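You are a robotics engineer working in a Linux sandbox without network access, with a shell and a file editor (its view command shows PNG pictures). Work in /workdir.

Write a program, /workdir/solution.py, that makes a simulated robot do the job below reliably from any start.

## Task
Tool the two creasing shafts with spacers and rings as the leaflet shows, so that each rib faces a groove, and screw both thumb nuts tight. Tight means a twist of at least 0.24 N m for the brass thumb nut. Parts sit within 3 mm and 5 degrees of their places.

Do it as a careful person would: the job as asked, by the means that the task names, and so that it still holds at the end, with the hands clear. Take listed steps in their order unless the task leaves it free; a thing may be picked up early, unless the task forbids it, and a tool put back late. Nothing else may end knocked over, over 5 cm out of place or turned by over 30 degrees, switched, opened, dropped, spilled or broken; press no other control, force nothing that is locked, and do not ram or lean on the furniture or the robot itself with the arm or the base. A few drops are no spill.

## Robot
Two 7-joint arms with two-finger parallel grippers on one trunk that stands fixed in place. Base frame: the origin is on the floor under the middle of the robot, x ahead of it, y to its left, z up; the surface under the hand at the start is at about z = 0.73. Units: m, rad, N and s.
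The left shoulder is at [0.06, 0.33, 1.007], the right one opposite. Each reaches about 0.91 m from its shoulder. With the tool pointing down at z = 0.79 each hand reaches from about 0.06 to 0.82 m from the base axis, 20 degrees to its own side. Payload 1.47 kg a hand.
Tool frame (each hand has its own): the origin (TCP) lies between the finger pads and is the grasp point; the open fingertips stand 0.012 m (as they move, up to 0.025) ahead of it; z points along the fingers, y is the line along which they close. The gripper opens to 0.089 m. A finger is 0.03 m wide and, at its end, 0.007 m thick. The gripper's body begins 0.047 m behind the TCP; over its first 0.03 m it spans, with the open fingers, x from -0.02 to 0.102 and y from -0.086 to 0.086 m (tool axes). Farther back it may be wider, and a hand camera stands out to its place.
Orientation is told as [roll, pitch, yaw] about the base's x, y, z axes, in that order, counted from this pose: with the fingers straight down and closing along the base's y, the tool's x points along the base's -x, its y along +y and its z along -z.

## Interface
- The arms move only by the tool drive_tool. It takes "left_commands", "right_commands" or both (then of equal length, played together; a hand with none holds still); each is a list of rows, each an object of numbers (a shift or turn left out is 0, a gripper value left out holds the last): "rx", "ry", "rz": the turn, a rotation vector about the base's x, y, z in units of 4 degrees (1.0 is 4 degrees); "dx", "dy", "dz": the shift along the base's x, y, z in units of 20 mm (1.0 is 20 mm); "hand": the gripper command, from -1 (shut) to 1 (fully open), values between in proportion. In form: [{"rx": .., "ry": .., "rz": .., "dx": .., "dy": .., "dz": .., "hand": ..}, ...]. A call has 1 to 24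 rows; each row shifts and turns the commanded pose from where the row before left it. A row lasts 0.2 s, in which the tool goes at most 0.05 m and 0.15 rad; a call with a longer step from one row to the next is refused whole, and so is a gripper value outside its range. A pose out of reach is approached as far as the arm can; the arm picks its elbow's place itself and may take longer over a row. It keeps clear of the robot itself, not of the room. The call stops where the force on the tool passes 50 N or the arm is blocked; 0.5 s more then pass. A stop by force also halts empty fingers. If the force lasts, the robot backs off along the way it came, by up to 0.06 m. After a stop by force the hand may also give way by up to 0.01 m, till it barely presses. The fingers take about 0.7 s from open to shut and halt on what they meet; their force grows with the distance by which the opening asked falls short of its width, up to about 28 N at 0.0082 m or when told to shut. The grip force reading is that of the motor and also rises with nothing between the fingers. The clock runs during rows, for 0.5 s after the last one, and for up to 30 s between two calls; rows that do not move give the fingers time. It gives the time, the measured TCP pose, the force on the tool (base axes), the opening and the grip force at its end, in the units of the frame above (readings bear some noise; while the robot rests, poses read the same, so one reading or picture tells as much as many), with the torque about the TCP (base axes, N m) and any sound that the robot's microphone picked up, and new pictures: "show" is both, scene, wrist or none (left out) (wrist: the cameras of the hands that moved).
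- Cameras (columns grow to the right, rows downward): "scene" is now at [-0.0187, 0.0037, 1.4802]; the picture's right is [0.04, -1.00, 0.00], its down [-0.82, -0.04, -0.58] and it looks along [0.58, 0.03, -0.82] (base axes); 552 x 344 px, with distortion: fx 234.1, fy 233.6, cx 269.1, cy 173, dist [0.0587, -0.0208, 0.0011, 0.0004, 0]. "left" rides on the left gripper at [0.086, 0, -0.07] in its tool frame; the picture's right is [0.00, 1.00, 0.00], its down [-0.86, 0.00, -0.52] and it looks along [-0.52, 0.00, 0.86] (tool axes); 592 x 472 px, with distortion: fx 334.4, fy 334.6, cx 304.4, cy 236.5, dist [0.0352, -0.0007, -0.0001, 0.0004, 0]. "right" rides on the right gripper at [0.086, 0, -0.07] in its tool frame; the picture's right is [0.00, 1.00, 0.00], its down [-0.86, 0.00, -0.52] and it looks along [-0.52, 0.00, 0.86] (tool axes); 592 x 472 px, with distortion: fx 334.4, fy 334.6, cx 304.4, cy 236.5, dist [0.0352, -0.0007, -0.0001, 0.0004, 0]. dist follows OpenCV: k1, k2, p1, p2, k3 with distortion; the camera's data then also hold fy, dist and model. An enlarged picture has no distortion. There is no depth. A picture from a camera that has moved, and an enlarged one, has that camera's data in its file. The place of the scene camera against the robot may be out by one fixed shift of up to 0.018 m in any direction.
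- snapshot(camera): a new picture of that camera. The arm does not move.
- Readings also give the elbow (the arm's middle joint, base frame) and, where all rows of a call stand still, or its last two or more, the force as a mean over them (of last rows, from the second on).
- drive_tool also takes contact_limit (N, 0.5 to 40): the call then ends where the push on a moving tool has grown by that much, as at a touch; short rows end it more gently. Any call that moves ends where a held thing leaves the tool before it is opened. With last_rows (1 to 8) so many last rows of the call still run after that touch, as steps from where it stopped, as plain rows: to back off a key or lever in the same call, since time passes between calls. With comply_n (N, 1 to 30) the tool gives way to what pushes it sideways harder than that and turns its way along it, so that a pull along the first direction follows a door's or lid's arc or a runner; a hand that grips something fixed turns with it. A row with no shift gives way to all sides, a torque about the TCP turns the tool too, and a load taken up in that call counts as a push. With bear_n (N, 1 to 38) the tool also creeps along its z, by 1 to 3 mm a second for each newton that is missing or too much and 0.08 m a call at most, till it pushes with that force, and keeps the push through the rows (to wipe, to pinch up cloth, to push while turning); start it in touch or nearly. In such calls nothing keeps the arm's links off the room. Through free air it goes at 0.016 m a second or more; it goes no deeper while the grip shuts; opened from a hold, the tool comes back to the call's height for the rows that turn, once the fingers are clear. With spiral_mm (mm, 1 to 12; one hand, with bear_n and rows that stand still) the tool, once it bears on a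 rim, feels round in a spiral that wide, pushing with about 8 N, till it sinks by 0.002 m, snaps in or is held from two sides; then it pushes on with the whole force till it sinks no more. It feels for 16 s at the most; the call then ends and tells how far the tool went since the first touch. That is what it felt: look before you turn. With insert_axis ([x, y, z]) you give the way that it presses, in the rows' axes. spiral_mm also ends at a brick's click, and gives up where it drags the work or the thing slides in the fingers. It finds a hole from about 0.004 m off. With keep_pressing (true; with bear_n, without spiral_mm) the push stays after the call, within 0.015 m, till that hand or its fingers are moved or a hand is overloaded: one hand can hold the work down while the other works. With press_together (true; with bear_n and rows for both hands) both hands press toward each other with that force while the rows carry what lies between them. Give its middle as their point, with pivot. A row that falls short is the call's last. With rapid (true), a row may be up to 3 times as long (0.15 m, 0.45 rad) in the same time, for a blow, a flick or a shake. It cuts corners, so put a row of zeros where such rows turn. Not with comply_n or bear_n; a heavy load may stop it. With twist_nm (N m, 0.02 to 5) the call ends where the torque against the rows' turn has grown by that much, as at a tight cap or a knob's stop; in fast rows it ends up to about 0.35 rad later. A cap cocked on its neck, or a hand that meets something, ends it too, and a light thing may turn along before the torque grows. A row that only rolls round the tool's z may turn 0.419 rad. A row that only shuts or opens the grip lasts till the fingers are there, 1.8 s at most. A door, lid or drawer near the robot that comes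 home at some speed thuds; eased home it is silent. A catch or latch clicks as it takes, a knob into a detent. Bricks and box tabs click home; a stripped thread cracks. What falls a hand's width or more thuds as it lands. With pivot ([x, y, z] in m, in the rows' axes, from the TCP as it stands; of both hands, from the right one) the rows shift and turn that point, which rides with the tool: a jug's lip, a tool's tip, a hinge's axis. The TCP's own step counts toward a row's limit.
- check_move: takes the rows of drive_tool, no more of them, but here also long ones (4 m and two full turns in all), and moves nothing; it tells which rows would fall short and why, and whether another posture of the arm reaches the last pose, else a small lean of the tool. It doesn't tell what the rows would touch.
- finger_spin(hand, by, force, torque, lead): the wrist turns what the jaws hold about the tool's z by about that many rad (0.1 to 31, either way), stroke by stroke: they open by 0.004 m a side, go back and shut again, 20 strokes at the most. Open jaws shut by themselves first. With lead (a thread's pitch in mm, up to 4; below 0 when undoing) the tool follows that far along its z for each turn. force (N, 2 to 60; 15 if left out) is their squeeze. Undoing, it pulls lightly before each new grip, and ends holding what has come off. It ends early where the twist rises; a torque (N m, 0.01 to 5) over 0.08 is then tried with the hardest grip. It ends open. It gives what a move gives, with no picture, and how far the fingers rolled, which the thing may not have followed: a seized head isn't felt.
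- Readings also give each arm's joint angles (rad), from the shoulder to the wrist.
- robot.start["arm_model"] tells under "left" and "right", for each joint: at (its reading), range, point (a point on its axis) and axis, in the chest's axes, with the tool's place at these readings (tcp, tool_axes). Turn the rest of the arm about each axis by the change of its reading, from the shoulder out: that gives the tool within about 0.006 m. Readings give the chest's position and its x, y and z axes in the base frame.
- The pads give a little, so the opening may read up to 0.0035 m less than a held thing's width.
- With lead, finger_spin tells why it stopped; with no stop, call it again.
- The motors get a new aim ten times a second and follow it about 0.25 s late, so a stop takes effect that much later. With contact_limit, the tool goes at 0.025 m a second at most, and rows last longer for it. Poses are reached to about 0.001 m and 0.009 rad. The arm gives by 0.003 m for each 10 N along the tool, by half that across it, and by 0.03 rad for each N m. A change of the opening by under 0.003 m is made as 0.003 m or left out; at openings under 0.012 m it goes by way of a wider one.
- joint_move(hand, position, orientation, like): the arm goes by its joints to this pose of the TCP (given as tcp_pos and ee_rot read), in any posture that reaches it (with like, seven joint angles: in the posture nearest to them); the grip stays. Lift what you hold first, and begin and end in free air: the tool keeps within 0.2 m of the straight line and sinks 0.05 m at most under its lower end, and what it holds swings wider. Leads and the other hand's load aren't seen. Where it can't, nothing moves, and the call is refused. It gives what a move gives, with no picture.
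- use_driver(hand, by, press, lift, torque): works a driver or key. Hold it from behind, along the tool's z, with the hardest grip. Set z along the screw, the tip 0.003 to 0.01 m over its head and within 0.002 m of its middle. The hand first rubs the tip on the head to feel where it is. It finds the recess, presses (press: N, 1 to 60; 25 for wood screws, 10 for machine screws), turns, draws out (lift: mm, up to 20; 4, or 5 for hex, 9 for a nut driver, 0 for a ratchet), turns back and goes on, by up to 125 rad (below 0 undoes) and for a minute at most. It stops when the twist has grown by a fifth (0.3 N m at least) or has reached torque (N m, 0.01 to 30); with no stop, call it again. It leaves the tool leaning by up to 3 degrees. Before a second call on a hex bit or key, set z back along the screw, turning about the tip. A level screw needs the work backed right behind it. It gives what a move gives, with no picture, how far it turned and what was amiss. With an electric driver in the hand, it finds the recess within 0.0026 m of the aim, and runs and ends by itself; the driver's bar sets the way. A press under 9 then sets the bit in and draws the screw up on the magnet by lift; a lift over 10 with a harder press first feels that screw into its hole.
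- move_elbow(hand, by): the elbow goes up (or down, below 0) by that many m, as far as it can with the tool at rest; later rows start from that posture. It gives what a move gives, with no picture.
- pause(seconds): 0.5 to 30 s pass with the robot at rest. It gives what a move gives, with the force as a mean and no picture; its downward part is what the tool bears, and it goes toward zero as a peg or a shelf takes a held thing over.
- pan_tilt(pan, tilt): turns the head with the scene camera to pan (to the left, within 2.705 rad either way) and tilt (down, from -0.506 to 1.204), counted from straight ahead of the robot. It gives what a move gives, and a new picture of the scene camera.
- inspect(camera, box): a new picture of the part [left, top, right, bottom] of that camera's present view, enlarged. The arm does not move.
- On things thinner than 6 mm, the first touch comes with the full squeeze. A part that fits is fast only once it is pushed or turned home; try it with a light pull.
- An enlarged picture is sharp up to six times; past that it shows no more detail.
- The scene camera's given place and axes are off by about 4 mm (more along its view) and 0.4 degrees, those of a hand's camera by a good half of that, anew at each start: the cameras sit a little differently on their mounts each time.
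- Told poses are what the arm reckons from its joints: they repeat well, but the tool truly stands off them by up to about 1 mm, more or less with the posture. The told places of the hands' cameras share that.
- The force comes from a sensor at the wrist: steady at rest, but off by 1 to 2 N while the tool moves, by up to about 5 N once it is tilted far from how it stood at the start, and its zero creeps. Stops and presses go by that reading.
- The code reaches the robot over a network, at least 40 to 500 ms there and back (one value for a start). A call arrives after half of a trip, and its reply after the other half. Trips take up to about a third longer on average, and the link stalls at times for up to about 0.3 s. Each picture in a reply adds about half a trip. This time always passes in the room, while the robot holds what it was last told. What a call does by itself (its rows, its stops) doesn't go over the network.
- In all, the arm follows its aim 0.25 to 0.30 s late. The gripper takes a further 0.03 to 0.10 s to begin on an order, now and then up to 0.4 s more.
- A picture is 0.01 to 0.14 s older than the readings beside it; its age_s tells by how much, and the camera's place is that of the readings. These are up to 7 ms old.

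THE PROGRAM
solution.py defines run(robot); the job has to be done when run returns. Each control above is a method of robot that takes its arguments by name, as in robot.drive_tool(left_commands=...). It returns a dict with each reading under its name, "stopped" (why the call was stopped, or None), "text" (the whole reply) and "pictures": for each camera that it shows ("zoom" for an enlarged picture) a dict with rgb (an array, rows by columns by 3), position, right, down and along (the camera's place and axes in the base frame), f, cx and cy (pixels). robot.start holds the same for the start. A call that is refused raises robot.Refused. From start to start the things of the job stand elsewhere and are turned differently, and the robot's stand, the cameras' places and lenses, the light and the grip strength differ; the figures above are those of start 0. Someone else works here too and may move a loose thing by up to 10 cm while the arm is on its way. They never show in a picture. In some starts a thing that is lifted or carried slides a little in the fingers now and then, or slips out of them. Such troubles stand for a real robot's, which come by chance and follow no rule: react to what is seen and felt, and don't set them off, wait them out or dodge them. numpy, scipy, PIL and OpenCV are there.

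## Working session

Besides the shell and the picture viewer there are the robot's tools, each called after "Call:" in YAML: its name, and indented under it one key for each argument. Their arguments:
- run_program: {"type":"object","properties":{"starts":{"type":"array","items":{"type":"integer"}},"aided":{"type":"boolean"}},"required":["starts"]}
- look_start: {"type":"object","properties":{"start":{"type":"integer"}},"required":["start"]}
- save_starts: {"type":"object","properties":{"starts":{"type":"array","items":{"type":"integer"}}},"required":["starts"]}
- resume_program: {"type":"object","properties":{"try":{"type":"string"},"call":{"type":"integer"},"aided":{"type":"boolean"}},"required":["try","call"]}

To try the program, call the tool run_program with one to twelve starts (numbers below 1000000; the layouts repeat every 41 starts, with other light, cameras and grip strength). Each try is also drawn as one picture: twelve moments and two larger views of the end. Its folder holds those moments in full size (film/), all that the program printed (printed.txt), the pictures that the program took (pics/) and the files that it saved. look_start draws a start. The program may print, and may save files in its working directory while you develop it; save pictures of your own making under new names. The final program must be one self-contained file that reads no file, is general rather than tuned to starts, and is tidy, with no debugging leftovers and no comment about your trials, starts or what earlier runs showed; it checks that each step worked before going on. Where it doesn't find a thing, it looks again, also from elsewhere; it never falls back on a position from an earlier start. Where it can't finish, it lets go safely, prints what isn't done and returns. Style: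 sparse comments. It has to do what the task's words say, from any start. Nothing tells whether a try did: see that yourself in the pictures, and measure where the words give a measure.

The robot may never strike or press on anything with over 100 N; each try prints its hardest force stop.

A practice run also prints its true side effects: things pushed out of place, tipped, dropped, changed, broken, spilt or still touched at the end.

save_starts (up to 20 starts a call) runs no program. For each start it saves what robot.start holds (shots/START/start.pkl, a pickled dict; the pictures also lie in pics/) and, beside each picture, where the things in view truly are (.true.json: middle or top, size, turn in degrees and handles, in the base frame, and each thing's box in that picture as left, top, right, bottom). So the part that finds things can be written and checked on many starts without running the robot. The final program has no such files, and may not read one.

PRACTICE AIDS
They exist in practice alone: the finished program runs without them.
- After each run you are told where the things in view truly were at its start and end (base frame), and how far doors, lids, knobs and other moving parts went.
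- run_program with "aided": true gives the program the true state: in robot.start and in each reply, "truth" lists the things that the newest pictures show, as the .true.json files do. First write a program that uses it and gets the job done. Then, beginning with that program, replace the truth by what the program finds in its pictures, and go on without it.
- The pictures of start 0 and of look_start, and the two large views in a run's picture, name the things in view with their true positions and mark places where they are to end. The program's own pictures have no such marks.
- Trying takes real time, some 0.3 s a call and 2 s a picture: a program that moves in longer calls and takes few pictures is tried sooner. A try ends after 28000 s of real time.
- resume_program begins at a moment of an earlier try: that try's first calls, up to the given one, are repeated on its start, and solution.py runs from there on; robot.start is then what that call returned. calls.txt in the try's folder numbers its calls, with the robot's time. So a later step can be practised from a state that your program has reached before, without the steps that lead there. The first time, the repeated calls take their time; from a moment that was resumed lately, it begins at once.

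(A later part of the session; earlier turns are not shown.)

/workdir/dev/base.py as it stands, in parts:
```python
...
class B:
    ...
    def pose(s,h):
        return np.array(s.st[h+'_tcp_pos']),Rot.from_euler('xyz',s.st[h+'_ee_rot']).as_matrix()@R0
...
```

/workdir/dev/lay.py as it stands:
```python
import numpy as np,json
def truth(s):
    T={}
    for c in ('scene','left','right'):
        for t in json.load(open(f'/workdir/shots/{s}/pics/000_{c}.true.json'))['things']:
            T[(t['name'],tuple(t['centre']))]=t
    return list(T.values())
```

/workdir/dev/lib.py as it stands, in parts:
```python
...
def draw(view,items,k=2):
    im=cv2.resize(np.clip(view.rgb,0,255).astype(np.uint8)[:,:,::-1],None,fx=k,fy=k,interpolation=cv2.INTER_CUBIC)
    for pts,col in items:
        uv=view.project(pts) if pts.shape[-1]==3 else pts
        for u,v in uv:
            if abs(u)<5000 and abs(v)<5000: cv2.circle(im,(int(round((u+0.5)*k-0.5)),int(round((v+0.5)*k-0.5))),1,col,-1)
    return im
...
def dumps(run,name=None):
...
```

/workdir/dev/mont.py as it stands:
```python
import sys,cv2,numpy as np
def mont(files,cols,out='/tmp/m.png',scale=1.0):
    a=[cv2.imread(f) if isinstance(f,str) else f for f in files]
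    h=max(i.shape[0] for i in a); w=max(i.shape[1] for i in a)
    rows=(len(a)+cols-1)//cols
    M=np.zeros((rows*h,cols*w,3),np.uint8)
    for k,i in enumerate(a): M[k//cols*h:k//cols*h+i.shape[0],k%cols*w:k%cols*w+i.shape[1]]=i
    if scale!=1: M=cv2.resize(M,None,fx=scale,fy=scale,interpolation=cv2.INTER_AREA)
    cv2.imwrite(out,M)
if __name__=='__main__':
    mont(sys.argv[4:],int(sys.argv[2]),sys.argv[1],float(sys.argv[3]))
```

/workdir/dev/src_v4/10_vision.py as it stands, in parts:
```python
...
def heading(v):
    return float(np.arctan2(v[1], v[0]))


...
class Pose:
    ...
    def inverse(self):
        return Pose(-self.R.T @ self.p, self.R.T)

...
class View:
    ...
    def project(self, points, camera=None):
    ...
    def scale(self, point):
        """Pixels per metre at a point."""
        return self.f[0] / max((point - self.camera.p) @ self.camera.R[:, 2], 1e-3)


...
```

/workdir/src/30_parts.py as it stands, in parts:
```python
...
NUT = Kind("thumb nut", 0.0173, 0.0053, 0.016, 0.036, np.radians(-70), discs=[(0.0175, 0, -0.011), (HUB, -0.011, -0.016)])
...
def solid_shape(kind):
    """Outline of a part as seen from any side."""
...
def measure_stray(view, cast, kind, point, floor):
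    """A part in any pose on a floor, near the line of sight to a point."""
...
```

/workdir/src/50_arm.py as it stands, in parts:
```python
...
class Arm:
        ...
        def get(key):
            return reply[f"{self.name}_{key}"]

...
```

```bash
cd /workdir; cat src/60_job*
```

```text
# The leaflet's steps; None stands for the ring that belongs on the shaft.
STEPS = (RED, None, GREEN, None, BLUE, None, RED, NUT)
RINGS = {"rib": RIB, "groove": GROOVE}
HEAD_POSES = ((0.0, 0.92), (0.25, 0.8), (-0.25, 0.8), (0.0, 1.1))
# A nut's thread takes at MOUTH below the shaft's tip; it sinks by LEAD a radian and is down after about RUN radians.
MOUTH, RUN = 0.0095, 38.0
NUT_SIDE = 2 * np.pi / 12
# The twist that is aimed at, and the least reading that is sure to be over 0.24 N m.
FIRM, TIGHT = 0.35, 0.28


class Job:
    def __init__(self, robot):
        self.robot, self.bench = robot, Bench()
        self.arms = {name: Arm(robot, name) for name in HANDS}
        self.busy = self.scene = self.scene_mount = None
        self.nut_sides = {}
        self.todo = [(kind or RINGS[shaft], shaft) for step, kind in enumerate(STEPS)
                     for shaft in list(SHAFT_X)[::-1 if step % 2 else 1]]

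    @property
    def carry(self):
        return self.bench.level + CARRY

    def park(self):
        if self.busy:
            arm, self.busy = self.arms[self.busy], None
            arm.rise(self.carry)
            arm.travel(arm.rest())

    def engage(self, hand):
        arm = self.arms[hand]
        if self.busy != hand:
            self.park()
            self.busy = hand
        if arm.mount is None:
            self.calibrate(arm)
        return arm

    def scene_zoom(self, points):
        return zoom(self.robot, "scene", self.scene, self.scene.camera, points, self.scene_mount)

    def find_stand(self):
        """Finds the leaflet and the stand with the head's camera; gives that camera's view of the stand."""
        self.park()
        bench = self.bench
        for pan, tilt in HEAD_POSES:
            self.overview = self.robot.pan_tilt(pan=pan, tilt=tilt)["pictures"]["scene"]
            self.scene = View(self.overview, self.scene_mount)
            leaflet = find_leaflet(self.scene, bench.level)
            rough = leaflet and spot_stand(self.scene, leaflet, bench.level)
            if rough:
                view = self.scene_zoom(square(rough.p, 0.16, TIP))
                stand, support = measure_stand(view, rough, bench.stacks)
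                log("stand", stand.p.round(4), np.degrees(stand.yaw).round(1), round(support, 2), "leaflet", leaflet.p.round(3))  # dbg
                if support > 0.45:
                    bench.leaflet, bench.stand = leaflet, upright(np.r_[stand.p[:2], bench.level + PLATE[2]], stand.yaw)
                    return stand
        raise Unfinished("the stand was not found")

    def calibrate(self, arm):
        """Fits the hand camera's mount and the stand's pose to pictures taken round the wrist."""
        bench, shoulder = self.bench, SHOULDERS[arm.name]
        for nearer in (0.02, 0.08, -0.03):
            azimuth = heading(bench.stand.p - shoulder)
            point = shoulder + min(np.linalg.norm((bench.stand.p - shoulder)[:2]) - nearer, 0.66) * toward(azimuth)
            pictures = []
            for roll in np.array([-2.4, -0.8, 0.8, 2.4]) * SIDES[arm.name]:
                arm.travel(raised(Pose(point, tool_axes(azimuth + roll, 0)), self.carry + 0.01))
                pictures.append(arm.picture())
            views = [View(picture) for picture in pictures]
            rough = max((measure_stand(view, bench.stand, bench.stacks) for view in views), key=lambda r: r[1])[0]
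            rough = upright(np.r_[rough.p[:2], bench.stand.p[2]], rough.yaw)
            mount, stand, support = calibrate(pictures, rough, bench.stacks)
            log("calibrated", arm.name, (mount * 1000).round(1), stand.p.round(4), np.degrees(stand.yaw).round(2), round(support, 2))  # dbg
            if support > 0.55:
                arm.mount, bench.stand = mount, stand
                arm.cast = np.median([mat_cast(view, bench.leaflet([-0.17, 0, 0]), (0.14, 0.3)) for view in views], axis=0)
                return
        raise Unfinished("the stand was not seen well from the hand")

    def survey(self):
        """Looks for loose parts with the head's camera."""
        self.park()
        bench = self.bench
        self.scene = View(self.robot.snapshot(camera="scene")["pictures"]["scene"], self.scene_mount)
        cast = bench.map_mat(self.scene)
        beyond = np.array([0.05, 0.14 if bench.strays else 0.05, 0])
        low, high = bench.mat.min(axis=0) - beyond, bench.mat.max(axis=0) + beyond
        high[0] = bench.leaflet.p[0] + 0.1
        half = (high - low)[:2] / [4, 6]
        found = []
        for middle in lattice(low[0] + half[0] * np.array([1, 3]), low[1] + half[1] * np.array([1, 3, 5]), [bench.level]):
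            found += bench.parts_in(self.scene_zoom(square(middle, half + 0.04, 0.03)), cast, middle, half + 0.012)
        bench.parts = distinct(found)
        log("survey", [(p.kind.name[:3], *p.middle[:2].round(3).tolist(), round(p.merit, 2), *([] if p.upright else [round(p.pose.lean, 2)])) for p in bench.parts])  # dbg

    def look_around(self, arm, point, half=0.1):
        found = self.bench.parts_in(arm.look(square(point, half + 0.025, 0.03)), arm.cast, point, (half, half))
        self.bench.note(found)
        log("  seen", [(p.kind.name[:3], *p.foot.round(4).tolist(), round(p.merit, 2), round(p.pose.lean, 2), round(np.degrees(p.pose.yaw)) if p.marked else "") for p in found])  # dbg
        return found

    def search(self, kind):
        """Looks for a part of the kind from the head, then from the hands all over the mat."""
        bench = self.bench
        bench.strays.add(kind)
        self.survey()
        low, high = bench.mat.min(axis=0), bench.mat.max(axis=0)
        xs, ys = np.linspace(low[0] + 0.07, bench.leaflet.p[0] - 0.03, 2), np.linspace(high[1], low[1], 6)
        places = [np.array([x, y, bench.level]) for row, y in enumerate(ys) for x in xs[::-1 if row % 2 else 1]]
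        for roll, point in itertools.product((0.0, 1.6), places):
            if bench.loose(kind):
                return
            arm = self.engage("left" if point[1] > 0 else "right")
            azimuth = heading(point - SHOULDERS[arm.name]) - roll * SIDES[arm.name]
            arm.travel(raised(Pose(point, tool_axes(azimuth, 0.3)), self.carry + 0.06))
            self.look_around(arm, point, 0.14)
        if not bench.loose(kind):
            raise Unfinished(f"no {kind.name} was found")

    def touch_mat(self, arm):
        """Feels the mat's height with shut fingers."""
        bench = self.bench
        probe = Part(RED, upright([0, 0, 0]))
        options = [(mat_costs(bench, probe, spot, AZIMUTHS)[HANDS.index(arm.name), 0], spot) for spot in bench.free_spots()[:12]]
        for costs, spot in sorted(options, key=lambda option: option[0].min())[:3]:
            tool = Pose(spot + (fingertip(0) + 0.02) * UP, tool_axes(AZIMUTHS[costs.argmin()], 0))
            arm.travel(raised(tool, self.carry))
            if not np.isfinite(costs.min()) or any(p.distance(spot) < 0.05 for p in self.look_around(arm, spot)):
                continue
            arm.open(0.0)
            touched = arm.feel(tool, 10) and not arm.feel(Pose(tool.p - 0.035 * UP, tool.R), 3, 0.002)
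            level = arm.pose.p[2] - fingertip(arm.width)
            arm.rise(self.carry)
            log("touch", spot.round(3), touched, level)  # dbg
            if touched and abs(level - bench.level) < 0.012:
                lift = (level - bench.level) * UP
                arm.mount = arm.mount - np.r_[arm.eye.R.T @ lift, 0, 0, 0]
                bench.level, bench.stand, bench.leaflet = level, Pose(lift) * bench.stand, Pose(lift) * bench.leaflet
                return

    def prepare(self):
        for arm in self.arms.values():
            arm.repose(arm.rest())
        seen = self.find_stand()
        bench = self.bench
        arm = self.engage("left" if bench.stand.p[1] > 0 else "right")
        self.scene_mount = np.r_[self.scene.told.R.T @ (bench.stand.p - seen.p), 0, 0, 0]
        bench.leaflet = find_leaflet(View(self.overview, self.scene_mount), bench.level) or bench.leaflet
        self.survey()
        self.touch_mat(self.engage(arm.name))

    def fetch(self, kind, shaft, failures):
        """Picks up a part of the kind; gives the move that it is in, or None."""
        bench, seen = self.bench, []
        for attempt in range(8):
            if not bench.loose(kind):
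                self.search(kind)
            whim = max(failures + attempt // 3 - 1, 0)
            move = plan_move(bench, bench.loose(kind), shaft, self.busy, self.arms[self.busy or "left"].pose, whim)
            if move is None:
                self.survey()
                return None
            log("plan", kind.name, shaft, move.hand, move.part.middle.round(3), "tilt", move.hold.tilt, "w", move.hold.width, "az", round(move.take, 2), round(move.give, 2), "spot", move.spot, "release", move.release and round(move.release.tilt, 2), "cost", round(move.cost, 1))  # dbg
            arm = self.engage(move.hand)
            arm.open(move.hold.opening)
            below = np.r_[move.part.middle[:2], bench.level]
            arm.travel(raised(move.hold.tool(below, move.take), self.carry))
            bench.forget(move.part)
            tried = move.part in seen
            if tried:
                taken = self.grasp(arm, move)
                arm.rise(self.carry)
                if taken:
                    return move
            seen = [part for part in bench.parts if part.distance(below) < 0.015] or self.look_around(arm, below)
            if tried or all(part.distance(below) > 0.02 for part in seen):
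                bench.letdowns.append(move.part)
        return None

    def grasp(self, arm, move):
        """Goes down, looks at the part once more from close by and takes it; says whether it is held."""
        part, hold, kind = move.part, move.hold, move.part.kind
        floor = self.bench.floor(part)
        tool = hold.tool(np.r_[part.middle[:2], floor], move.take)
        arm.move(raised(tool, floor + CLEAR + 0.04))
        if not arm.feel(Pose(tool.p + 0.05 * UP, tool.R), 10):
            return False
        view = arm.look(square(part.middle - 0.02 * UP, 0.04, 0.04))
        if part.flat:
            again = measure_lying(view, arm.cast, kind, part.middle + kind.height / 2 * UP)
        else:
            again = measure_stray(view, arm.cast, kind, part.middle, floor)
        turned = again.turn_from(part)
        log("  close", ((again.middle - part.middle) * 1000).round(1), round(again.support, 2), round(again.pose.lean, 2), np.degrees(turned).round(1))  # dbg
        if again.support < 0.5:
            return False
        if abs(turned) > 0.15:
            self.bench.note([again])
            return False
        move.give += turned * (move.spot is not None and part.upright)
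        tool = hold.tool(np.r_[again.middle[:2], floor], move.take + turned)
        arm.move(Pose(tool.p + 0.035 * UP, tool.R))
        if not arm.feel(tool, 5, 0.004) and arm.pose.p[2] > tool.p[2] + 0.004:
            return False
        if not arm.shut(hold.width):
            log("  empty", arm.width)  # dbg
            arm.open(hold.opening)
            self.bench.strays.add(kind)
            return False
        foot = arm.pose.inverse()(np.r_[again.middle[:2], again.foot[2] if again.upright else floor])
        arm.hold = Hold(kind, hold.tilt, foot * [1, 0, 1], again.pose.yaw - arm.pose.yaw, hold.width)
        log("  held", arm.width, (hold.foot * 1000).round(1), (foot * 1000).round(1))  # dbg
        return True

    def put_down(self, arm, hold, spot, azimuth):
        """Sets the held part on a spot of the mat; says whether there was room."""
        tool = hold.tool(spot, azimuth)
        arm.travel(raised(tool, self.carry))
        arm.move(raised(tool, self.bench.level + CLEAR + 0.04))
        if arm.feel(Pose(tool.p + 0.02 * UP, tool.R), 6):
            arm.feel(Pose(tool.p - 0.005 * UP, tool.R), 3, 0.002)
        log("  put", round((arm.pose.p - tool.p)[2] * 1000, 1), arm.force)  # dbg
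        room = arm.pose.p[2] < tool.p[2] + 0.008
        if room:
            arm.move(Pose(arm.pose.p + 0.001 * UP, arm.pose.R))
            arm.open(hold.opening)
        arm.rise(self.carry)
        if hold.tilt > 0.55:
            arm.travel(raised(Hold(hold.kind, 0.0).tool(spot, azimuth), self.carry))
        self.look_around(arm, spot)
        return room

    def set_aside(self, arm):
        """Puts whatever the hand holds on a free spot."""
        for _ in range(5):
            if not arm.hold:
                return
            arm.rise(self.carry)
            spot, azimuth = plan_release(self.bench, arm.name, arm.hold)[1:]
            if spot is None:
                break
            self.bench.strays.add(arm.hold.kind)
            if not self.put_down(arm, arm.hold, spot, azimuth):
                self.bench.avoid(spot)
        if arm.hold:
            raise Unfinished(f"there is no room to put the {arm.hold.kind.name} down")

    def pursue(self, arm, kind):
        """Looks for a part that has slipped out, under the hand first and then on the whole table."""
        bench = self.bench
        below = np.r_[arm.pose.p[:2], bench.level]
        known = len(bench.loose(kind))
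        bench.strays.add(kind)
        arm.rise(self.carry)
        arm.open(WIDEST)
        self.look_around(arm, below, 0.13)
        if len(bench.loose(kind)) <= known:
            self.survey()

    def refind_stand(self, arm):
        """Looks for the stand again from the hand, for it may have been pushed."""
        bench = self.bench
        arm.rise(self.carry + 0.06)
        view = View(arm.picture(), arm.mount)
        for rough in (bench.stand, spot_stand(view, bench.leaflet, bench.level)):
            stand, support = measure_stand(view, rough, bench.stacks) if rough else (None, 0.0)
            log("  refind", stand and stand.p.round(4), stand and np.degrees(stand.yaw).round(1), support)  # dbg
            if support > 0.55:
                bench.stand = upright(np.r_[stand.p[:2], bench.stand.p[2]], stand.yaw)
                return
        self.set_aside(arm)
        self.find_stand()

    def sight(self, arm, shaft, azimuth):
        """From above a shaft, measures its tip and how the part sits in the fingers; gives the tip or None."""
        bench, hold = self.bench, arm.hold
        tip = bench.shaft(shaft, TIP)
        arm.travel(hold.hover(tip, azimuth))
        expected = hold.part(arm.pose)
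        view = arm.look(np.vstack([square(expected.p, 0.028, -hold.kind.height), square(tip, 0.015, -0.03)]))
        part = measure_held(view, arm.cast, hold.kind, Pose(expected.p, expected.R @ turn([0, 0, -hold.spin])))
        seen, support = measure_tip(view, Pose(bench.shaft(shaft, 0), bench.stand.R), bench.stacks[shaft])
        if part.support > 0.45:
            arm.hold = hold.seen_as(arm.pose, part)
        if hold.kind.keyed: yaws(self, arm, "hover", False)  # dbg
        log("  sight", "part", round(part.support, 2), ((arm.hold.foot - hold.foot) * 1000).round(1), "tilt", round(arm.hold.tilt - hold.tilt, 3), "spin", np.degrees(wrap(arm.hold.spin - hold.spin)).round(1), part.marked, "tip", round(support, 2), ((seen - tip) * 1000).round(1), arm.width)  # dbg
        if support < 0.45 or np.linalg.norm(seen - tip) > 0.004:
            self.refind_stand(arm)
            return None
        return seen if part.support > 0.45 and part.upright and part.marked == hold.kind.keyed else None

    def thread(self, arm, shaft, azimuth):
        """Lowers the held part over a shaft, as far as the hand can follow; gives the shaft's tip if it went on."""
        bench, kind = self.bench, arm.hold.kind
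        seat = bench.shaft(shaft, bench.stacks[shaft])[2]
        for attempt in range(3):
            tip = self.sight(arm, shaft, azimuth)
            hold, width = arm.hold, arm.width
            if not hold:
                break
            if kind.keyed:
                azimuth = bench.stand.yaw + AHEAD - hold.spin
            if not np.isfinite(shaft_costs(bench, arm.name, hold, shaft, [azimuth])[0]):
                break
            if tip is None:
                continue
            arm.move(hold.tool(tip + 0.012 * UP, azimuth))
            arm.settle(hold.tool(tip + (0.006 if kind is NUT else -0.01) * UP, azimuth))
            if kind is NUT:
                goal, enough = tip - (MOUTH + 0.002) * UP, tip[2] - 0.006
            else:
                goal, enough = hold.deepest(tip, seat + 0.0005), max(seat + 0.004, tip[2] - 0.036)
            arm.feel(hold.tool(goal, azimuth), 4 if kind is NUT else 10, 0.001 if kind is NUT else 0.003)
            if attempt and arm.pose(hold.foot)[2] > enough and kind is NUT:
                arm.drive([{}] * 4, bear_n=6, spiral_mm=3, insert_axis=[0, 0, -1])
            foot = arm.pose(hold.foot)
            log("  thread", ((foot - goal) * 1000).round(1), "depth", round(1000 * (tip[2] - foot[2]), 1), arm.force, arm.torque, arm.width)  # dbg
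            if foot[2] < enough and not (kind.keyed and abs(arm.width - width) > 0.001):
                return tip
            arm.feel(Pose(arm.pose.p + (tip[2] + 0.01 - foot[2]) * UP, arm.pose.R), 15, 0.006)
            arm.rise(self.carry)
        return None

    def on_shaft(self, arm, kind, top):
        """A part of the kind as seen from the hand near a place on a shaft, or None; a ring is seen from its mark's side."""
        stand, outward = self.bench.stand, heading(top - SHOULDERS[arm.name])
        side = np.clip(wrap(stand.yaw - np.pi / 2 - outward), -2.1, 2.1) * kind.keyed
        aside = stand.inverse()((arm.pose * arm.eye).p)[1] < -0.02 or not kind.keyed
        found = None
        for roll in (None, 0.0, 0.6, -0.6)[not aside:]:
            if roll is not None:
                arm.rise(self.carry)
                arm.travel(raised(Pose(top, tool_axes(outward + side + roll, 0.06)), self.carry))
            view = arm.look(square(top - 0.02 * UP, 0.032, 0.04))
            part = measure_seated(view, arm.cast, kind, Pose(top, stand.R))
            log("  seated", kind.name, round(part.support, 2), round(part.merit, 2), ((part.pose.p - top) * 1000).round(1), np.degrees(wrap(part.pose.yaw - stand.yaw)).round(1) if part.marked else "", arm.time)  # dbg
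            yaws(self, arm, "after", False)  # dbg
            if part.support > 0.55 and part.merit > 0.15 and -0.007 < part.pose.p[2] - top[2] < 0.004:
                found = part
                if part.marked == kind.keyed:
                    break
        return found

    def seated(self, arm, kind, shaft, tip):
        """Lets go and draws back; says whether the part is seen in its place on the shaft."""
        if kind.keyed: yaws(self, arm, "before")  # dbg
        arm.open(kind.width + 0.012)
        if kind.keyed: yaws(self, arm, "opened")  # dbg
        arm.rise(self.carry - 0.02)
        arm.move(arm.within_reach(Pose(arm.pose.p + 0.035 * toward(arm.pose.yaw), arm.pose.R)))
        foot = TIP - MOUTH if kind is NUT else self.bench.stacks[shaft]
        top = tip + (foot + kind.height - TIP) * UP
        part = self.on_shaft(arm, kind, top)
        arm.rise(self.carry)
        if part and kind.keyed:
            self.square_up(part, top)
        return part is not None

    def square_up(self, ring, top):
        """A ring can turn in its play as it drops down the shaft; this takes it by its sides and turns it back."""
        bench, kind = self.bench, ring.kind

        def askew():
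            return wrap(ring.pose.yaw - bench.stand.yaw - AHEAD) if ring.marked else 0.0

        def square_enough(within):
            return ring.marked and abs(askew()) < within

        if square_enough(0.04):
            return
        for move in plan_squaring(bench, Part(kind, Pose(top)), self.busy)[:4]:
            log("square", move.hand, move.hold.tilt, round(wrap(move.take - heading(top - SHOULDERS[move.hand])), 2), round(move.cost, 1))  # dbg
            arm, tool = self.engage(move.hand), move.hold.tool(move.part.foot, move.take + askew())
            arm.open(move.hold.opening)
            arm.travel(raised(tool, self.carry))
            above = Pose(tool.p + 0.01 * UP, tool.R)
            if arm.at(raised(tool, self.carry), 0.04, 0.03) and arm.feel(above, 6, 0.005) and arm.at(above, 0.003, 0.03):
                arm.settle(tool)
                tare = arm.force  # dbg
                if arm.shut(kind.width):
                    arm.wind(top, askew(), 0.03)
                log("  squeezed", arm.width, (arm.force - tare).round(1), arm.torque, ((arm.pose.p - tool.p) * 1000).round(1), arm.joints.round(2), posture(arm.name, tool).round(2))  # dbg
                arm.open(move.hold.opening)
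            arm.rise(self.carry)
            arm.travel(raised(Pose(top, tool_axes(move.take, 0.06)), self.carry))
            ring = self.on_shaft(arm, kind, top) or ring
            if square_enough(0.04):
                return
        if not square_enough(0.08):
            print(f"A {kind.name} is not seen to be square with its shaft.")

    def add(self, kind, shaft):
        """Puts a part of the kind on a shaft."""
        bench = self.bench
        for failures in range(24):
            try:
                move = self.fetch(kind, shaft, failures)
                if move is None:
                    continue
                arm = self.arms[move.hand]
                if move.spot is not None:
                    self.put_down(arm, move.release or arm.hold, move.spot, move.give)
                else:
                    tip = self.thread(arm, shaft, move.give)
                    if tip is not None and self.seated(arm, kind, shaft, tip):
                        return
                    if tip is not None:
                        raise Unfinished(f"the {kind.name} is not seen in its place")
                self.set_aside(arm)
            except Lost:
                log("LOST")  # dbg
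                arm, tip = self.arms[self.busy], bench.shaft(shaft, TIP)
                if np.linalg.norm((arm.pose.p - tip)[:2]) < 0.03 and self.seated(arm, kind, shaft, tip):
                    return
                self.pursue(arm, kind)
        raise Unfinished(f"the {kind.name} could not be put on")

    def tighten(self, arm, axis, room, idle, goal):
        """Turns on in small steps; says whether the twist has reached the goal."""
        twist = goal
        while room > 0:
            step = np.clip((FIRM + 0.07 - twist) / 9, 0.015, 0.04)
            arm.wind(axis, step, step)
            room, twist = room - step, arm.twist(axis) - idle
            log("    tighten", round(twist, 3), round(arm.pose.yaw, 3), arm.force, arm.width)  # dbg
            if twist > goal:
                return True
        return False

    def meet_nut(self, arm, hold, foot, azimuth):
        """Lowers the open fingers round a nut on a shaft; gives the place of its foot as seen."""
        arm.open(hold.opening)
        arm.travel(raised(hold.tool(foot, azimuth), self.carry))
        arm.move(hold.tool(foot + 0.035 * UP, azimuth))
        nut = self.on_shaft(arm, NUT, foot + NUT.height * UP)
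        if nut is None:
            raise Unfinished("a nut is not seen on its shaft")
        foot = np.r_[nut.pose.p[:2], foot[2]]
        arm.travel(hold.tool(foot + 0.035 * UP, azimuth))
        arm.feel(hold.tool(foot, azimuth), 8, 0.005)
        return foot

    def screw(self, shaft):
        """Runs the nut on a shaft down in strokes and tightens it; gives the angle by which it was turned."""
        bench, down = self.bench, shaft in self.nut_sides
        plan = plan_strokes(bench, shaft, self.busy)
        if plan is None:
            raise Unfinished(f"no hand can turn the nut on the {shaft} shaft")
        hand, hold, first, stroke = plan
        log("strokes", hand, hold.tilt, round(first, 2), round(stroke, 2))  # dbg
        arm, seat = self.engage(hand), bench.shaft(shaft, STACK)
        begin = first - (first - self.nut_sides.get(shaft, first)) % NUT_SIDE
        foot = self.meet_nut(arm, hold, seat if down else bench.shaft(shaft, TIP - MOUTH), begin)

        def gone():
            return (first - arm.pose.yaw + 0.3) % (2 * np.pi) - 0.3

        turned, goal, tight = 0.0, FIRM, False
        for _ in range(8 + int(1.3 * RUN / (stroke - 0.3))):
            arm.settle(hold.tool(foot, begin))
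            idle = arm.twist(foot)
            tare = arm.force  # dbg
            if not arm.shut(NUT.width):
                raise Unfinished(f"the nut on the {shaft} shaft could not be gripped")
            log("  grip", (arm.force - tare).round(1), arm.width)  # dbg
            room = stroke - (first - begin)
            brisk = np.clip(RUN - 5 - turned, 0, room)
            if down or not (arm.wind(foot, brisk, 0.14, twist_nm=0.13) and arm.wind(foot, room - brisk, 0.05, twist_nm=0.13)):
                tight = self.tighten(arm, foot, min(stroke - gone(), 0.9), idle, goal)
                goal = max(goal - 0.015, TIGHT)
            angle, on_corners = gone() - (first - begin), arm.width > NUT.width - 0.0006
            turned += angle
            foot[2] = max(foot[2] - angle * LEAD, seat[2])
            log("  turned", round(turned, 2), round(1000 * (foot[2] - seat[2]), 1), round(arm.twist(foot) - idle, 3), (arm.force - tare).round(1), arm.time)  # dbg
            arm.open(NUT.width + 0.011)
            if tight:
                break
            # The pads bear most on the nut's flat sides; once they have found two, they keep to sides.
            begin = first - (gone() + 0.16 * on_corners) % NUT_SIDE
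            back = np.linspace(first - gone(), begin, 2 + int(abs(gone()) / 0.4))[1:]
            arm.follow([hold.tool(foot, azimuth) for azimuth in back], rapid=True)
        else:
            raise Unfinished(f"the nut on the {shaft} shaft does not get tight")
        self.nut_sides[shaft] = arm.pose.yaw
        PROOFS[shaft] = (hand, hold, foot.copy(), arm.pose)  # dbg
        arm.move(Pose(arm.pose.p + 0.035 * UP, arm.pose.R))
        seen = self.on_shaft(arm, NUT, np.r_[foot[:2], seat[2] + NUT.height])
        arm.rise(self.carry)
        if seen is None:
            raise Unfinished(f"the nut on the {shaft} shaft is tight but not down on the spacer")
        return turned

    def work(self):
        if self.bench.stand is None:  # dbg
            self.prepare()  # dbg
        # final: self.prepare()
        while self.todo:
            checkpoint(self)  # dbg
            kind, shaft = self.todo[0]
            self.add(kind, shaft)
            if kind is NUT:
                self.screw(shaft)
            self.bench.stacks[shaft] += kind.height
            self.todo.pop(0)
        # Long work on one nut lets the other stack settle, so that nut is tightened once more.
        for shaft in list(self.nut_sides) * 2:
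            if self.screw(shaft) < 0.15:
                break

    def withdraw(self):
        """Lets go of what is held and takes the hands away."""
        if self.busy:
            arm = self.arms[self.busy]
            if not arm.hold:
                arm.open(max(arm.width, NUT.width + 0.012))
            with contextlib.suppress(Lost):
                self.set_aside(arm)
        self.park()


def run(robot):
    robot = Counted(robot)  # dbg
    job = Job(robot)
    job = resumed(job)  # dbg
    try:
        job.work()
        proofs(job)  # dbg
        print("Both shafts are tooled and both nuts are tight.")
    except (Unfinished, robot.Refused) as why:
        left = [f"{kind.name} on the {shaft} shaft" for kind, shaft in job.todo] + ["the last check of the nuts"]
        print(f"Stopped: {why}. Not done: {', '.join(left)}.")
    try:
        job.withdraw()
    except (Unfinished, robot.Refused) as why:
        print(f"The hand could not be taken away: {why}.")
```

```bash
cd /workdir; cat src/55_debug*; cat dev/build.py dev/lib.py dev/ed.py dev/nuts.sh; ls dev runs
```

```text
import pickle as _pk
_LOG = open("log.txt", "w") if __name__ != "lib" else None
def log(*words):
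    print(*words, file=_LOG, flush=True)
def _plain(a):
    if isinstance(a, View): return ("view", a.told.p, a.c, a.camera.p, a.camera.R)
    if isinstance(a, Pose): return ("pose", a.p, a.R)
    if isinstance(a, Kind): return ("kind", a.name)
    return ("raw", a)
def _dumped(f, name):
    def g(*args):
        with open("dump.pkl", "ab") as o: _pk.dump((name, [_plain(a) for a in args if not callable(a) or isinstance(a, Pose)]), o)
        return f(*args)
    return g
if __name__ != "lib":
    for _n in ("measure_held", "measure_seated", "measure_tip", "measure_stray", "find_parts"):
        globals()[_n] = _dumped(globals()[_n], _n)

import io as _io, base64 as _b64, zlib as _zl
STATE = None
class Counted:
    def __init__(self, robot):
        self._r, self.n, self.Refused, self.start = robot, 0, robot.Refused, robot.start
        if STATE:
            pics = {c: self.snapshot(camera=c)["pictures"][c] for c in ("left", "right", "scene")}
            self.start = dict(self.pause(seconds=0.5)); self.start["pictures"] = pics
    def __getattr__(self, k):
        f = getattr(self._r, k)
        def g(**a):
            self.n += 1
            self.last = f(**a)
            return self.last
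        return g
class _P(_pk.Pickler):
    def persistent_id(self, o):
        if isinstance(o, Kind): return ("kind", o.name)
        if isinstance(o, Pose): return ("pose", o.p.tolist(), o.R.tolist())
        if isinstance(o, Part): return ("part", o.kind.name, o.pose.p.tolist(), o.pose.R.tolist(), o.marked, o.support, o.merit)
class _U(_pk.Unpickler):
    def persistent_load(self, i):
        K = {k.name: k for k in KINDS}
        if i[0] == "kind": return K[i[1]]
        if i[0] == "pose": return Pose(i[1], i[2])
        p = Part(K[i[1]], Pose(i[2], i[3]), i[4], i[5]); p.merit = i[6]; return p
def checkpoint(job):
    b = dict(job.bench.__dict__); b["mat"] = b["mat"][::7]
    d = dict(bench=b, todo=job.todo, busy=job.busy, scene_mount=job.scene_mount, arms={n: (a.mount, a.cast) for n, a in job.arms.items()})
    o = _io.BytesIO(); _P(o).dump(d)
    name = "state_%02d_%d.txt" % (16 - len(job.todo), job.robot.n)
    log("checkpoint", name, job.todo[0][0].name, job.todo[0][1])
    with open("states.txt", "a") as f: f.write(name + " " + _b64.b64encode(_zl.compress(o.getvalue())).decode() + "\n")
def resumed(job):
    if STATE:
        d = _U(_io.BytesIO(_zl.decompress(_b64.b64decode(STATE)))).load()
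        job.bench.__dict__.update(d["bench"]); job.todo, job.busy, job.scene_mount = d["todo"], d["busy"], d["scene_mount"]
        for n, a in job.arms.items(): a.mount, a.cast = d["arms"][n]
        job.scene = View(job.robot.start["pictures"]["scene"], job.scene_mount)
    return job

def yaws(job, arm, tag, fresh=True):
    if "truth" not in job.robot.start: return
    t = (job.robot.snapshot(camera=arm.name) if fresh else job.robot.last).get("truth") or []
    if isinstance(t, dict): t = sum([v if isinstance(v, list) else v.get("things", []) for v in t.values()], [])
    out = [(q["name"][:3], q["centre"][2], round(float(np.degrees(wrap(np.radians(q["yaw"]) - job.bench.stand.yaw))), 1)) for q in t if "ring" in q["name"] and job.bench.from_shafts(np.array(q["centre"])) < 0.05 and q["centre"][2] > 0.76]
    mine = arm.hold and round(float(np.degrees(wrap(arm.pose.yaw + arm.hold.spin - job.bench.stand.yaw))), 1)
    log("  YAW", tag, sorted(out), "mine", mine, "facet", arm.hold and round(float(np.degrees(arm.hold.spin)) % 45, 1), arm.width, arm.force, arm.torque)

PROOFS = {}
def proofs(job):
    for hand, hold, foot, pose in PROOFS.values():
        arm = job.engage(hand)
        arm.open(hold.opening)
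        arm.travel(raised(pose, job.carry))
        arm.move(Pose(pose.p + 0.035 * UP, pose.R)); arm.feel(pose, 8, 0.005); arm.settle(pose)
        idle = arm.twist(foot); arm.shut(NUT.width); out = [round(arm.twist(foot) - idle, 2)]
        for _ in range(10):
            arm.wind(foot, 0.012, 0.012); out.append(round(arm.twist(foot) - idle, 2))
            if out[-1] > 0.33: break
        log("PROOF", hand, foot.round(2), arm.width, out)
        arm.open(NUT.width + 0.011); arm.rise(job.carry)
import glob,sys,re
parts=[open(f).read().strip('\n') for f in sorted(glob.glob('/workdir/src/*.py')) if not ('final' in sys.argv and 'debug' in f)]
s='\n\n\n'.join(parts)+'\n'
if 'final' in sys.argv:
    s='\n'.join(l for l in s.split('\n') if not l.rstrip().endswith('# dbg'))
    s=s.replace('# final: ','')
    s=re.sub(r'\n{4,}','\n\n\n',s)
if 'state' in sys.argv:
    i=sys.argv.index('state'); run,step=sys.argv[i+1],int(sys.argv[i+2])
    name,blob=[l.split() for l in open(f'/workdir/runs/{run}/states.txt') if l.startswith('state_%02d_'%step)][0]
    s=s.replace('STATE = None','STATE = %r'%blob); print(name)
compile(s,'solution.py','exec')
open('/workdir/solution.py','w').write(s); print(len(s.split('\n')),'lines')
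import glob,pickle,json,os,cv2,numpy as np
for _f in sorted(glob.glob('/workdir/src/*.py')):
    exec(compile(open(_f).read(),_f,'exec'),globals())
from mont import mont
from lay import truth
def load(path):
    if os.path.exists(path+'.pkl'): return pickle.load(open(path+'.pkl','rb'))
    d=json.load(open(path+'.json')); d['rgb']=cv2.imread(path+'.png')[:,:,::-1].copy(); return d
def draw(view,items,k=2):
    im=cv2.resize(np.clip(view.rgb,0,255).astype(np.uint8)[:,:,::-1],None,fx=k,fy=k,interpolation=cv2.INTER_CUBIC)
    for pts,col in items:
        uv=view.project(pts) if pts.shape[-1]==3 else pts
        for u,v in uv:
            if abs(u)<5000 and abs(v)<5000: cv2.circle(im,(int(round((u+0.5)*k-0.5)),int(round((v+0.5)*k-0.5))),1,col,-1)
    return im
def rect(view,pose,half,res,z=0.0):
    g=np.arange(-half,half+1e-9,res); X,Y=np.meshgrid(g,-g)
    return view.sample(view.project(pose(np.stack([X,Y,0*X+z],-1))),view.rgb).clip(0,255).astype(np.uint8)[:,:,::-1].copy()
def grid(im,half,res,step=0.005):
    n=im.shape[0]
    for v in np.arange(-int(half/step),int(half/step)+1)*step:
        i=min(n-1,int(round((v+half)/res))); c=(0,255,255) if abs(v)<1e-9 else (255,0,255)
        im[i,::4]=c; im[::4,i]=c
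    return im

def dumps(run,name=None):
    run=run if os.path.exists(run) else '/workdir/runs/'+run
    pics=[(f[:-5],json.load(open(f))) for f in sorted(glob.glob(run+'/pics/*.json')) if not f.endswith('true.json')]
    out=[]
    with open(run+'/dump.pkl','rb') as f:
        while True:
            try: n,args=pickle.load(f)
            except EOFError: break
            if name and n!=name: continue
            out.append((n,args))
    last=[0]
    def full(a):
        if a[0]=='view':
            cost=np.array([np.abs(np.array(q[1]['position'])-a[1]).sum()*1000+abs(q[1]['cx']-a[2][0])+abs(q[1]['cy']-a[2][1]) for q in pics])
            ks=np.flatnonzero(cost<cost.min()+1e-3); k=([i for i in ks if i>=last[0]] or [ks[-1]])[0]; last[0]=k; p=pics[k][0]
            v=View(load(p)); v.camera=Pose(a[3],a[4]); v.file=p; return v
        if a[0]=='pose': return Pose(a[1],a[2])
        if a[0]=='kind': return [k for k in KINDS if k.name==a[1]][0]
        return a[1]
    for n,args in out: yield n,[full(a) for a in args]
def outline_of(view,part,**k):
    return part.pose(part_shape(part.kind,part.marked,**k)(part.pose.inverse()(view.camera.p))[:,:3])
def edit(p, pairs):
    p='/workdir/src/'+p; s=open(p).read()
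    for a,b in pairs:
        assert s.count(a)==1,(p,a,s.count(a))
        s=s.replace(a,b)
    open(p,'w').write(s)
def swap(p,start,end,new):
    p='/workdir/src/'+p; s=open(p).read()
    assert s.count(start)==1,(p,start,s.count(start))
    a=s.index(start); b=s.index(end,a) if end else len(s)
    open(p,'w').write(s[:a]+new+s[b:])
for d in runs/$1_*; do echo "== $d  LOST $(grep -c LOST $d/log.txt) square $(grep -c '^square' $d/log.txt) releases $(grep -E '^plan' $d/log.txt | grep -vc 'release None') astray $(grep -c ASTRAY $d/log.txt) refind $(grep -c refind $d/log.txt) empty $(grep -c empty $d/log.txt) surveys $(grep -c ^survey $d/log.txt)"; grep -E "tighten|turned|strokes|grip " $d/log.txt | awk '/strokes/{next} /tighten/{printf "%s ", $2; t=1; next} /grip/{g=$NF; next} /turned/{ if(t){print "| w=" g, $0; t=0} }' ; grep PROOF $d/log.txt; done
dev:
base.py
build.py
ed.py
exp.py
fine.py
lay.py
lib.py
m1.py
m10.py
m11.py
m2.py
m3.py
m4.py
m5.py
m6.py
m7.py
m8.py
m9.py
mont.py
nuts.sh
probe.sh
proxy.py
src_v1
src_v2
src_v3
src_v4
t1.py
t10.py
t11.py
t12.py
t2.py
t3.py
t4.py
t5.py
t6.py
t7.py
t7d.py
t8.py
t9.py
yaws.py

runs:
002_start1
004_start0
005_start0
006_start0
007_start0
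008_start0
009_start10
009_start14
009_start35
010_start16
011_start17
011_start20
012_start0
012_start20
013_start20
014_start0
014_start17
014_start2
014_start39
015_start0
016_start0
017_start0
017_start17
018_start17
019_start0
020_start0
021_start0
021_start8
022_start17
022_start2
022_start20
022_start21
022_start31
022_start39
023_start20
024_start11
024_start14
024_start20
024_start26
024_start29
024_start31
024_start33
024_start35
024_start5
024_start8
025_start14
025_start29
025_start33
025_start8
026_start10
026_start11
026_start17
026_start18
026_start22
026_start33
026_start36
026_start39
027_start11
028_start11
029_start43
029_start46
029_start58
029_start61
029_start69
029_start72
029_start74
029_start80
030_start61
031_start102
031_start82
031_start83
031_start85
031_start86
031_start88
031_start89
031_start91
032_start85
033_start85
034_start100
034_start101
034_start103
034_start92
034_start94
034_start95
034_start97
034_start98
```

```bash
cd /workdir; cp -r src dev/src_v5
grep -n -E "plan|seen|close|survey|held|empty|stop|LOST|put|checkpoint" runs/034_start101/log.txt | tail -60 | cut -c1-260; ls runs/034_start101 runs/034_start101/film; cat runs/034_start101/printed.txt
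```

```text
172:plan red spacer rib left [0.563 0.462 0.741] tilt 0.0 w 0.035 az 4.12 4.12 spot None release None cost 0.0
173:  seen [('thu', 0.5002, 0.4533, 0.7336, 0.94, 0.43, ''), ('red', 0.5627, 0.459, 0.7323, 0.92, 0.23, '')]
174:plan red spacer rib left [0.563 0.46  0.738] tilt 0.0 w 0.035 az 5.69 5.69 spot None release None cost 0.1
175:  close [-0.1  0.   1.3] 1.0 0.24 0.0
176:  held 0.0355 [-0.   0.  27.3] [-0.5  0.2 29.9]
182:checkpoint state_13_425.txt red spacer groove
183:plan red spacer groove left [0.694 0.056 0.741] tilt 0.0 w 0.035 az 4.71 4.71 spot None release None cost 0.2
184:  seen [('red', 0.6939, 0.0555, 0.7353, 0.98, 0.01, '')]
185:plan red spacer groove left [0.694 0.055 0.741] tilt 0.0 w 0.035 az 4.71 4.71 spot None release None cost 0.1
186:  close [0.4 0.4 0.7] 1.0 0.0 -0.0
187:  held 0.0336 [-0.   0.  27.3] [-0.4 -1.2 28.2]
192:checkpoint state_14_448.txt thumb nut groove
193:plan thumb nut groove right [ 0.432 -0.313  0.743] tilt 0.0 w 0.036 az 0.0 0.0 spot None release None cost 0.8
194:  seen [('thu', 0.4341, -0.3145, 0.7334, 0.89, 0.11, '')]
195:plan thumb nut groove right [ 0.433 -0.314  0.741] tilt 0.0 w 0.036 az 0.0 0.0 spot None release None cost 0.0
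196:  close [0.7 0.  3.1] 1.0 0.0 -0.0
197:  held 0.0352 [-0.   0.  28.3] [ 0.  -0.4 27.3]
199:  stop right [ 0.5939 -0.011   0.9219] [-0.8 -0.3  0.4] [ 0.   -0.04 -0.02] 0.0349 ['stopped in row 9 (right hand): the force on the tool changed by as much as was asked; the commanded pose now l']
202:  stop right [ 0.5954 -0.0109  0.9123] [-0.7  0.9  0.5] [-0.02 -0.1  -0.01] 0.0349 ['stopped in row 18 (right hand): the force on the tool changed by as much as was asked; the commanded pose now ']
224:  stop right [ 0.5951 -0.0113  0.9004] [-0.2  0.7 -0.2] [ 0.01 -0.26 -0.12] 0.0349 ['stopped in row 14 (right hand): the torque grew by the amount asked; the commanded pose is now the measured on']
248:checkpoint state_15_571.txt thumb nut rib
249:plan thumb nut rib left [0.5   0.457 0.741] tilt -0.52 w 0.036 az 1.58 -2.25 spot [ 0.44378498 -0.025277    0.73624718] release -0.09 cost 4.2
250:  seen []
251:survey [('thu', 0.5, 0.458, 0.93, 0.39)]
252:plan thumb nut rib left [0.5   0.458 0.744] tilt -0.52 w 0.036 az 1.57 -2.25 spot [ 0.44378498 -0.025277    0.73624718] release -0.13 cost 4.2
253:  seen [('thu', 0.4998, 0.456, 0.7345, 0.67, 0.24, '')]
254:plan thumb nut rib left [0.501 0.458 0.742] tilt 0.0 w 0.036 az 1.57 1.57 spot None release None cost 0.0
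255:  close [-0.6 -1.4 -0.2] 0.92 0.42 inf
256:plan thumb nut rib left [0.5   0.456 0.742] tilt -0.52 w 0.036 az 1.47 -2.25 spot [ 0.44378498 -0.025277    0.73624718] release -0.1 cost 3.4
257:  close [ 4.  14.1 11. ] 0.51 1.46 inf
258:plan thumb nut rib left [0.504 0.47  0.753] tilt -0.25 w 0.036 az 2.2 -0.75 spot [ 0.44378498 -0.025277    0.73624718] release 1.05 cost 3.2
259:  close [ -4.  -13.4 -10.7] 0.85 0.35 inf
260:plan thumb nut rib left [0.5   0.457 0.742] tilt -0.52 w 0.036 az 1.5 -2.25 spot [ 0.44378498 -0.025277    0.73624718] release -0.17 cost 3.5
261:  close [ 4.  14.5 11.5] 0.44 1.52 inf
262:  seen []
263:survey []
264:  seen []
265:  seen []
266:  seen []
267:  seen []
268:  seen []
269:  seen []
270:  seen []
271:  seen []
272:  seen []
273:  seen []
274:  seen []
275:  seen []
276:  seen []
277:  seen []
278:  seen []
279:  seen []
280:  seen []
281:  seen []
282:  seen []
283:  seen []
284:  seen []
285:  seen []
286:  seen []
287:  seen []
runs/034_start101:
calls.txt
dump.pkl
film
film.png
log.txt
pics
printed.txt
solution.py
states.txt

runs/034_start101/film:
00_0s.png
01_33s.png
02_82s.png
03_130s.png
04_208s.png
05_293s.png
06_457s.png
07_622s.png
08_769s.png
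09_902s.png
10_1017s.png
11_1149s.png
Stopped: no thumb nut was found. Not done: thumb nut on the rib shaft, the last check of the nuts.
```

```bash
cd /workdir; cat dev/lay.py; ls shots | head -50; grep -n -B6 -A14 "empty" runs/034_start92/log.txt | cut -c1-260 | head -70
```

```text
import numpy as np,json
def truth(s):
    T={}
    for c in ('scene','left','right'):
        for t in json.load(open(f'/workdir/shots/{s}/pics/000_{c}.true.json'))['things']:
            T[(t['name'],tuple(t['centre']))]=t
    return list(T.values())
0
1
10
11
12
13
14
15
16
17
18
19
2
20
21
22
23
24
25
26
27
28
29
3
30
31
32
33
34
35
36
37
38
39
4
5
6
7
8
9
156-checkpoint state_13_354.txt red spacer groove
157-plan red spacer groove left [0.301 0.357 0.739] tilt 0.12 w 0.035 az 3.93 3.93 spot None release None cost 1.5
158-  seen [('red', 0.301, 0.3561, 0.7336, 0.91, 0.31, '')]
159-plan red spacer groove left [0.301 0.358 0.739] tilt 0.12 w 0.035 az 3.93 3.93 spot None release None cost 0.7
160-  close [-0.3 -0.4  0.7] 0.98 0.31 0.0
161-  stop left [0.305  0.358  0.7718] [2.3 0.1 4.8] [-0.03 -0.11  0.01] 0.0 ['stops so far: 1, the hardest at 50 N', 'stopped in row 1 (left hand): the force on the tool passed its limit at 50 N (the readings are from after the ']
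162:  empty 0.0
163-  seen [('red', 0.2953, 0.3639, 0.7328, 0.97, 0.21, '')]
164-plan red spacer groove left [0.295 0.365 0.739] tilt 0.12 w 0.035 az 3.93 3.93 spot None release None cost 0.8
165-  close [ 0.2 -0.   0.2] 0.98 0.21 0.0
166:  empty 0.0
167-  seen [('red', 0.2869, 0.3742, 0.7315, 0.92, 0.0, '')]
168-plan red spacer groove left [0.287 0.374 0.738] tilt 0.12 w 0.035 az 3.93 3.93 spot None release None cost 1.1
169-  close [ 0.2  0.1 -1.9] 0.97 0.0 -0.0
170-  held 0.0323 [-2.9  0.  28.9] [-3.3 -0.  35.8]
171-  sight part 0.88 [-0.5  0.6  0.3] tilt 0.005 spin 0.0 False tip 0.8 [-0.2 -0.3  0. ] 0.0323
172-  thread [ 0.   0.3 -0.6] depth 30.3 [-0.3  0.1  0.4] [-0.01 -0.06  0.  ] 0.0323
173-  seated red spacer 0.98 0.98 [ 0.1  0.1 -0.1]  659.9
174-  YAW after [('gro', 0.775, 1.4), ('gro', 0.819, 3.4), ('gro', 0.853, 0.4), ('rib', 0.775, 0.4), ('rib', 0.819, 3.4), ('rib', 0.853, 1.4)] mine None facet None 0.0473 [-0.2  0.3  0.2] [-0.04 -0.04  0.01]
175-checkpoint state_14_399.txt thumb nut groove
176-plan thumb nut groove left [0.412 0.328 0.742] tilt 0.0 w 0.036 az 3.93 3.93 spot None release None cost 0.0
177-  seen [('thu', 0.4128, 0.3287, 0.733, 0.79, 0.01, '')]
178-plan thumb nut groove left [0.413 0.329 0.741] tilt 0.0 w 0.036 az 3.93 3.93 spot None release None cost 0.0
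179-  close [-0.8 -1.4  3. ] 1.0 0.01 0.0
180-  held 0.0359 [-0.   0.  28.3] [ 0.1  0.4 28.1]
```

```bash
cd /workdir/dev; cat > t13.py <<'E'
from lay import truth
import numpy as np
H={'red':.012,'gre':.03,'blu':.02,'thu':.016,'rib':.014,'gro':.014}
print([ (t['name'],t['centre'],t.get('size')) for t in truth(19)][:20]); print(truth(19)[0])
for s in range(40):
    out=[]
    for t in truth(s):
        k=t['name'][:3]
        if k in H:
            dz=t['centre'][2]-0.736-H[k]/2
            if abs(dz)>0.0008: out.append((t['name'],t['centre'],round(dz*1000,1),t.get('size')))
    print(s,out)
E
python3 t13.py
```

```text
[('creasing shaft stand', [0.594, 0.051, 0.813], [0.24, 0.09, 0.154]), ('red spacer', [0.563, 0.46, 0.74], [0.035, 0.035, 0.012]), ('rib ring', [0.433, 0.274, 0.743], [0.048, 0.048, 0.014]), ('green spacer', [0.7, 0.366, 0.751], [0.035, 0.035, 0.03]), ('rib ring', [0.706, 0.195, 0.743], [0.048, 0.048, 0.014]), ('blue spacer', [0.635, 0.454, 0.745], [0.035, 0.035, 0.02]), ('rib ring', [0.434, 0.394, 0.743], [0.048, 0.048, 0.014]), ('red spacer', [0.518, 0.312, 0.742], [0.035, 0.035, 0.012]), ('red spacer', [0.461, -0.057, 0.742], [0.035, 0.035, 0.012]), ('groove ring', [0.72, -0.219, 0.743], [0.048, 0.048, 0.014]), ('green spacer', [0.448, -0.209, 0.751], [0.035, 0.035, 0.03]), ('groove ring', [0.424, 0.009, 0.743], [0.048, 0.048, 0.014]), ('blue spacer', [0.692, -0.305, 0.746], [0.035, 0.035, 0.02]), ('groove ring', [0.604, -0.194, 0.743], [0.048, 0.048, 0.014]), ('red spacer', [0.694, 0.056, 0.742], [0.035, 0.035, 0.012]), ('brass thumb nut', [0.5, 0.456, 0.742], [0.036, 0.036, 0.016])]
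{'name': 'creasing shaft stand', 'centre': [0.594, 0.051, 0.813], 'size': [0.24, 0.09, 0.154], 'yaw': -90.0, 'tilt': 0, 'foot_top_z': [0.736, 0.89], 'box': [356, 231, 611, 376]}
0 []
1 []
2 [('red spacer', [0.536, 0.308, 0.74], -2.0, [0.035, 0.035, 0.012])]
3 [('blue spacer', [0.62, 0.311, 0.743], -3.0, [0.035, 0.035, 0.02])]
4 []
5 []
6 [('green spacer', [0.347, 0.409, 0.749], -2.0, [0.035, 0.035, 0.03])]
7 [('green spacer', [0.548, 0.359, 0.749], -2.0, [0.035, 0.035, 0.03])]
8 []
9 []
10 [('red spacer', [0.301, 0.357, 0.741], -1.0, [0.035, 0.035, 0.012])]
11 []
12 []
13 [('rib ring', [0.358, 0.36, 0.741], -2.0, [0.048, 0.048, 0.014])]
14 []
15 []
16 []
17 [('green spacer', [0.316, 0.212, 0.748], -3.0, [0.035, 0.035, 0.03])]
18 []
19 [('red spacer', [0.563, 0.46, 0.74], -2.0, [0.035, 0.035, 0.012]), ('blue spacer', [0.635, 0.454, 0.745], -1.0, [0.035, 0.035, 0.02])]
20 []
21 []
22 []
23 []
24 []
25 [('rib ring', [0.642, 0.354, 0.742], -1.0, [0.048, 0.048, 0.014])]
26 []
27 []
28 [('green spacer', [0.655, 0.408, 0.749], -2.0, [0.035, 0.035, 0.03])]
29 []
30 []
31 []
32 [('blue spacer', [0.557, 0.359, 0.744], -2.0, [0.035, 0.035, 0.02])]
33 []
34 [('blue spacer', [0.407, 0.509, 0.744], -2.0, [0.035, 0.035, 0.02])]
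35 []
36 []
37 []
38 []
39 []
```

```bash
cd /workdir/dev; cat > t14.py <<'E'
from lib import *
import sys
ims=[]
for n,a in dumps('034_start101'):
    if n=='measure_stray' and a[2] is NUT and abs(a[3][1]-0.46)<0.03:
        v=a[0]; p=measure_stray(*a)
        print(v.file[-20:],a[3].round(3),a[4],p.middle.round(4),round(p.pose.lean,2),round(heading(p.axis),2),round(p.support,2),round(p.merit,2))
        im=draw(v,[(p.pose(solid_shape(NUT)(p.pose.inverse()(v.camera.p))[:,:3]),(0,0,255))],1)
        c=v.project(np.array([0.5,0.457,0.742])).astype(int); r=int(0.04*v.scale(p.middle))
        im=cv2.resize(im[max(c[1]-r,0):c[1]+r,max(c[0]-r,0):c[0]+r],(320,320)); ims.append(im)
while len(ims)%4: ims.append(ims[0]*0)
cv2.imwrite('/tmp/a.png',np.vstack([np.hstack(ims[i:i+4]) for i in range(0,min(len(ims),12),4)]))
E
python3 t14.py
```

```text
art101/pics/634_zoom [0.493 0.453 0.752] 0.7362471772623764 [0.5001 0.4577 0.7436] 0.39 1.57 0.93 0.93
art101/pics/639_zoom [0.502 0.458 0.752] 0.7362471772623764 [0.5007 0.4577 0.7423] 0.24 1.06 0.67 0.67
art101/pics/648_zoom [0.5   0.456 0.742] 0.7362471772623764 [0.5041 0.4704 0.753 ] 1.46 2.2 0.51 0.51
art101/pics/653_zoom [0.504 0.47  0.753] 0.7362471772623764 [0.5002 0.457  0.7422] 0.35 1.5 0.85 0.85
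art101/pics/658_zoom [0.5   0.457 0.742] 0.7362471772623764 [0.5042 0.4715 0.7538] 1.52 2.06 0.44 0.44
art101/pics/661_zoom [0.502 0.457 0.752] 0.7362471772623764 [0.5008 0.4574 0.7425] 0.28 1.01 0.76 0.76
art101/pics/666_zoom [0.493 0.453 0.752] 0.7362471772623764 [0.5002 0.4577 0.7436] 0.39 1.57 0.92 0.92
```

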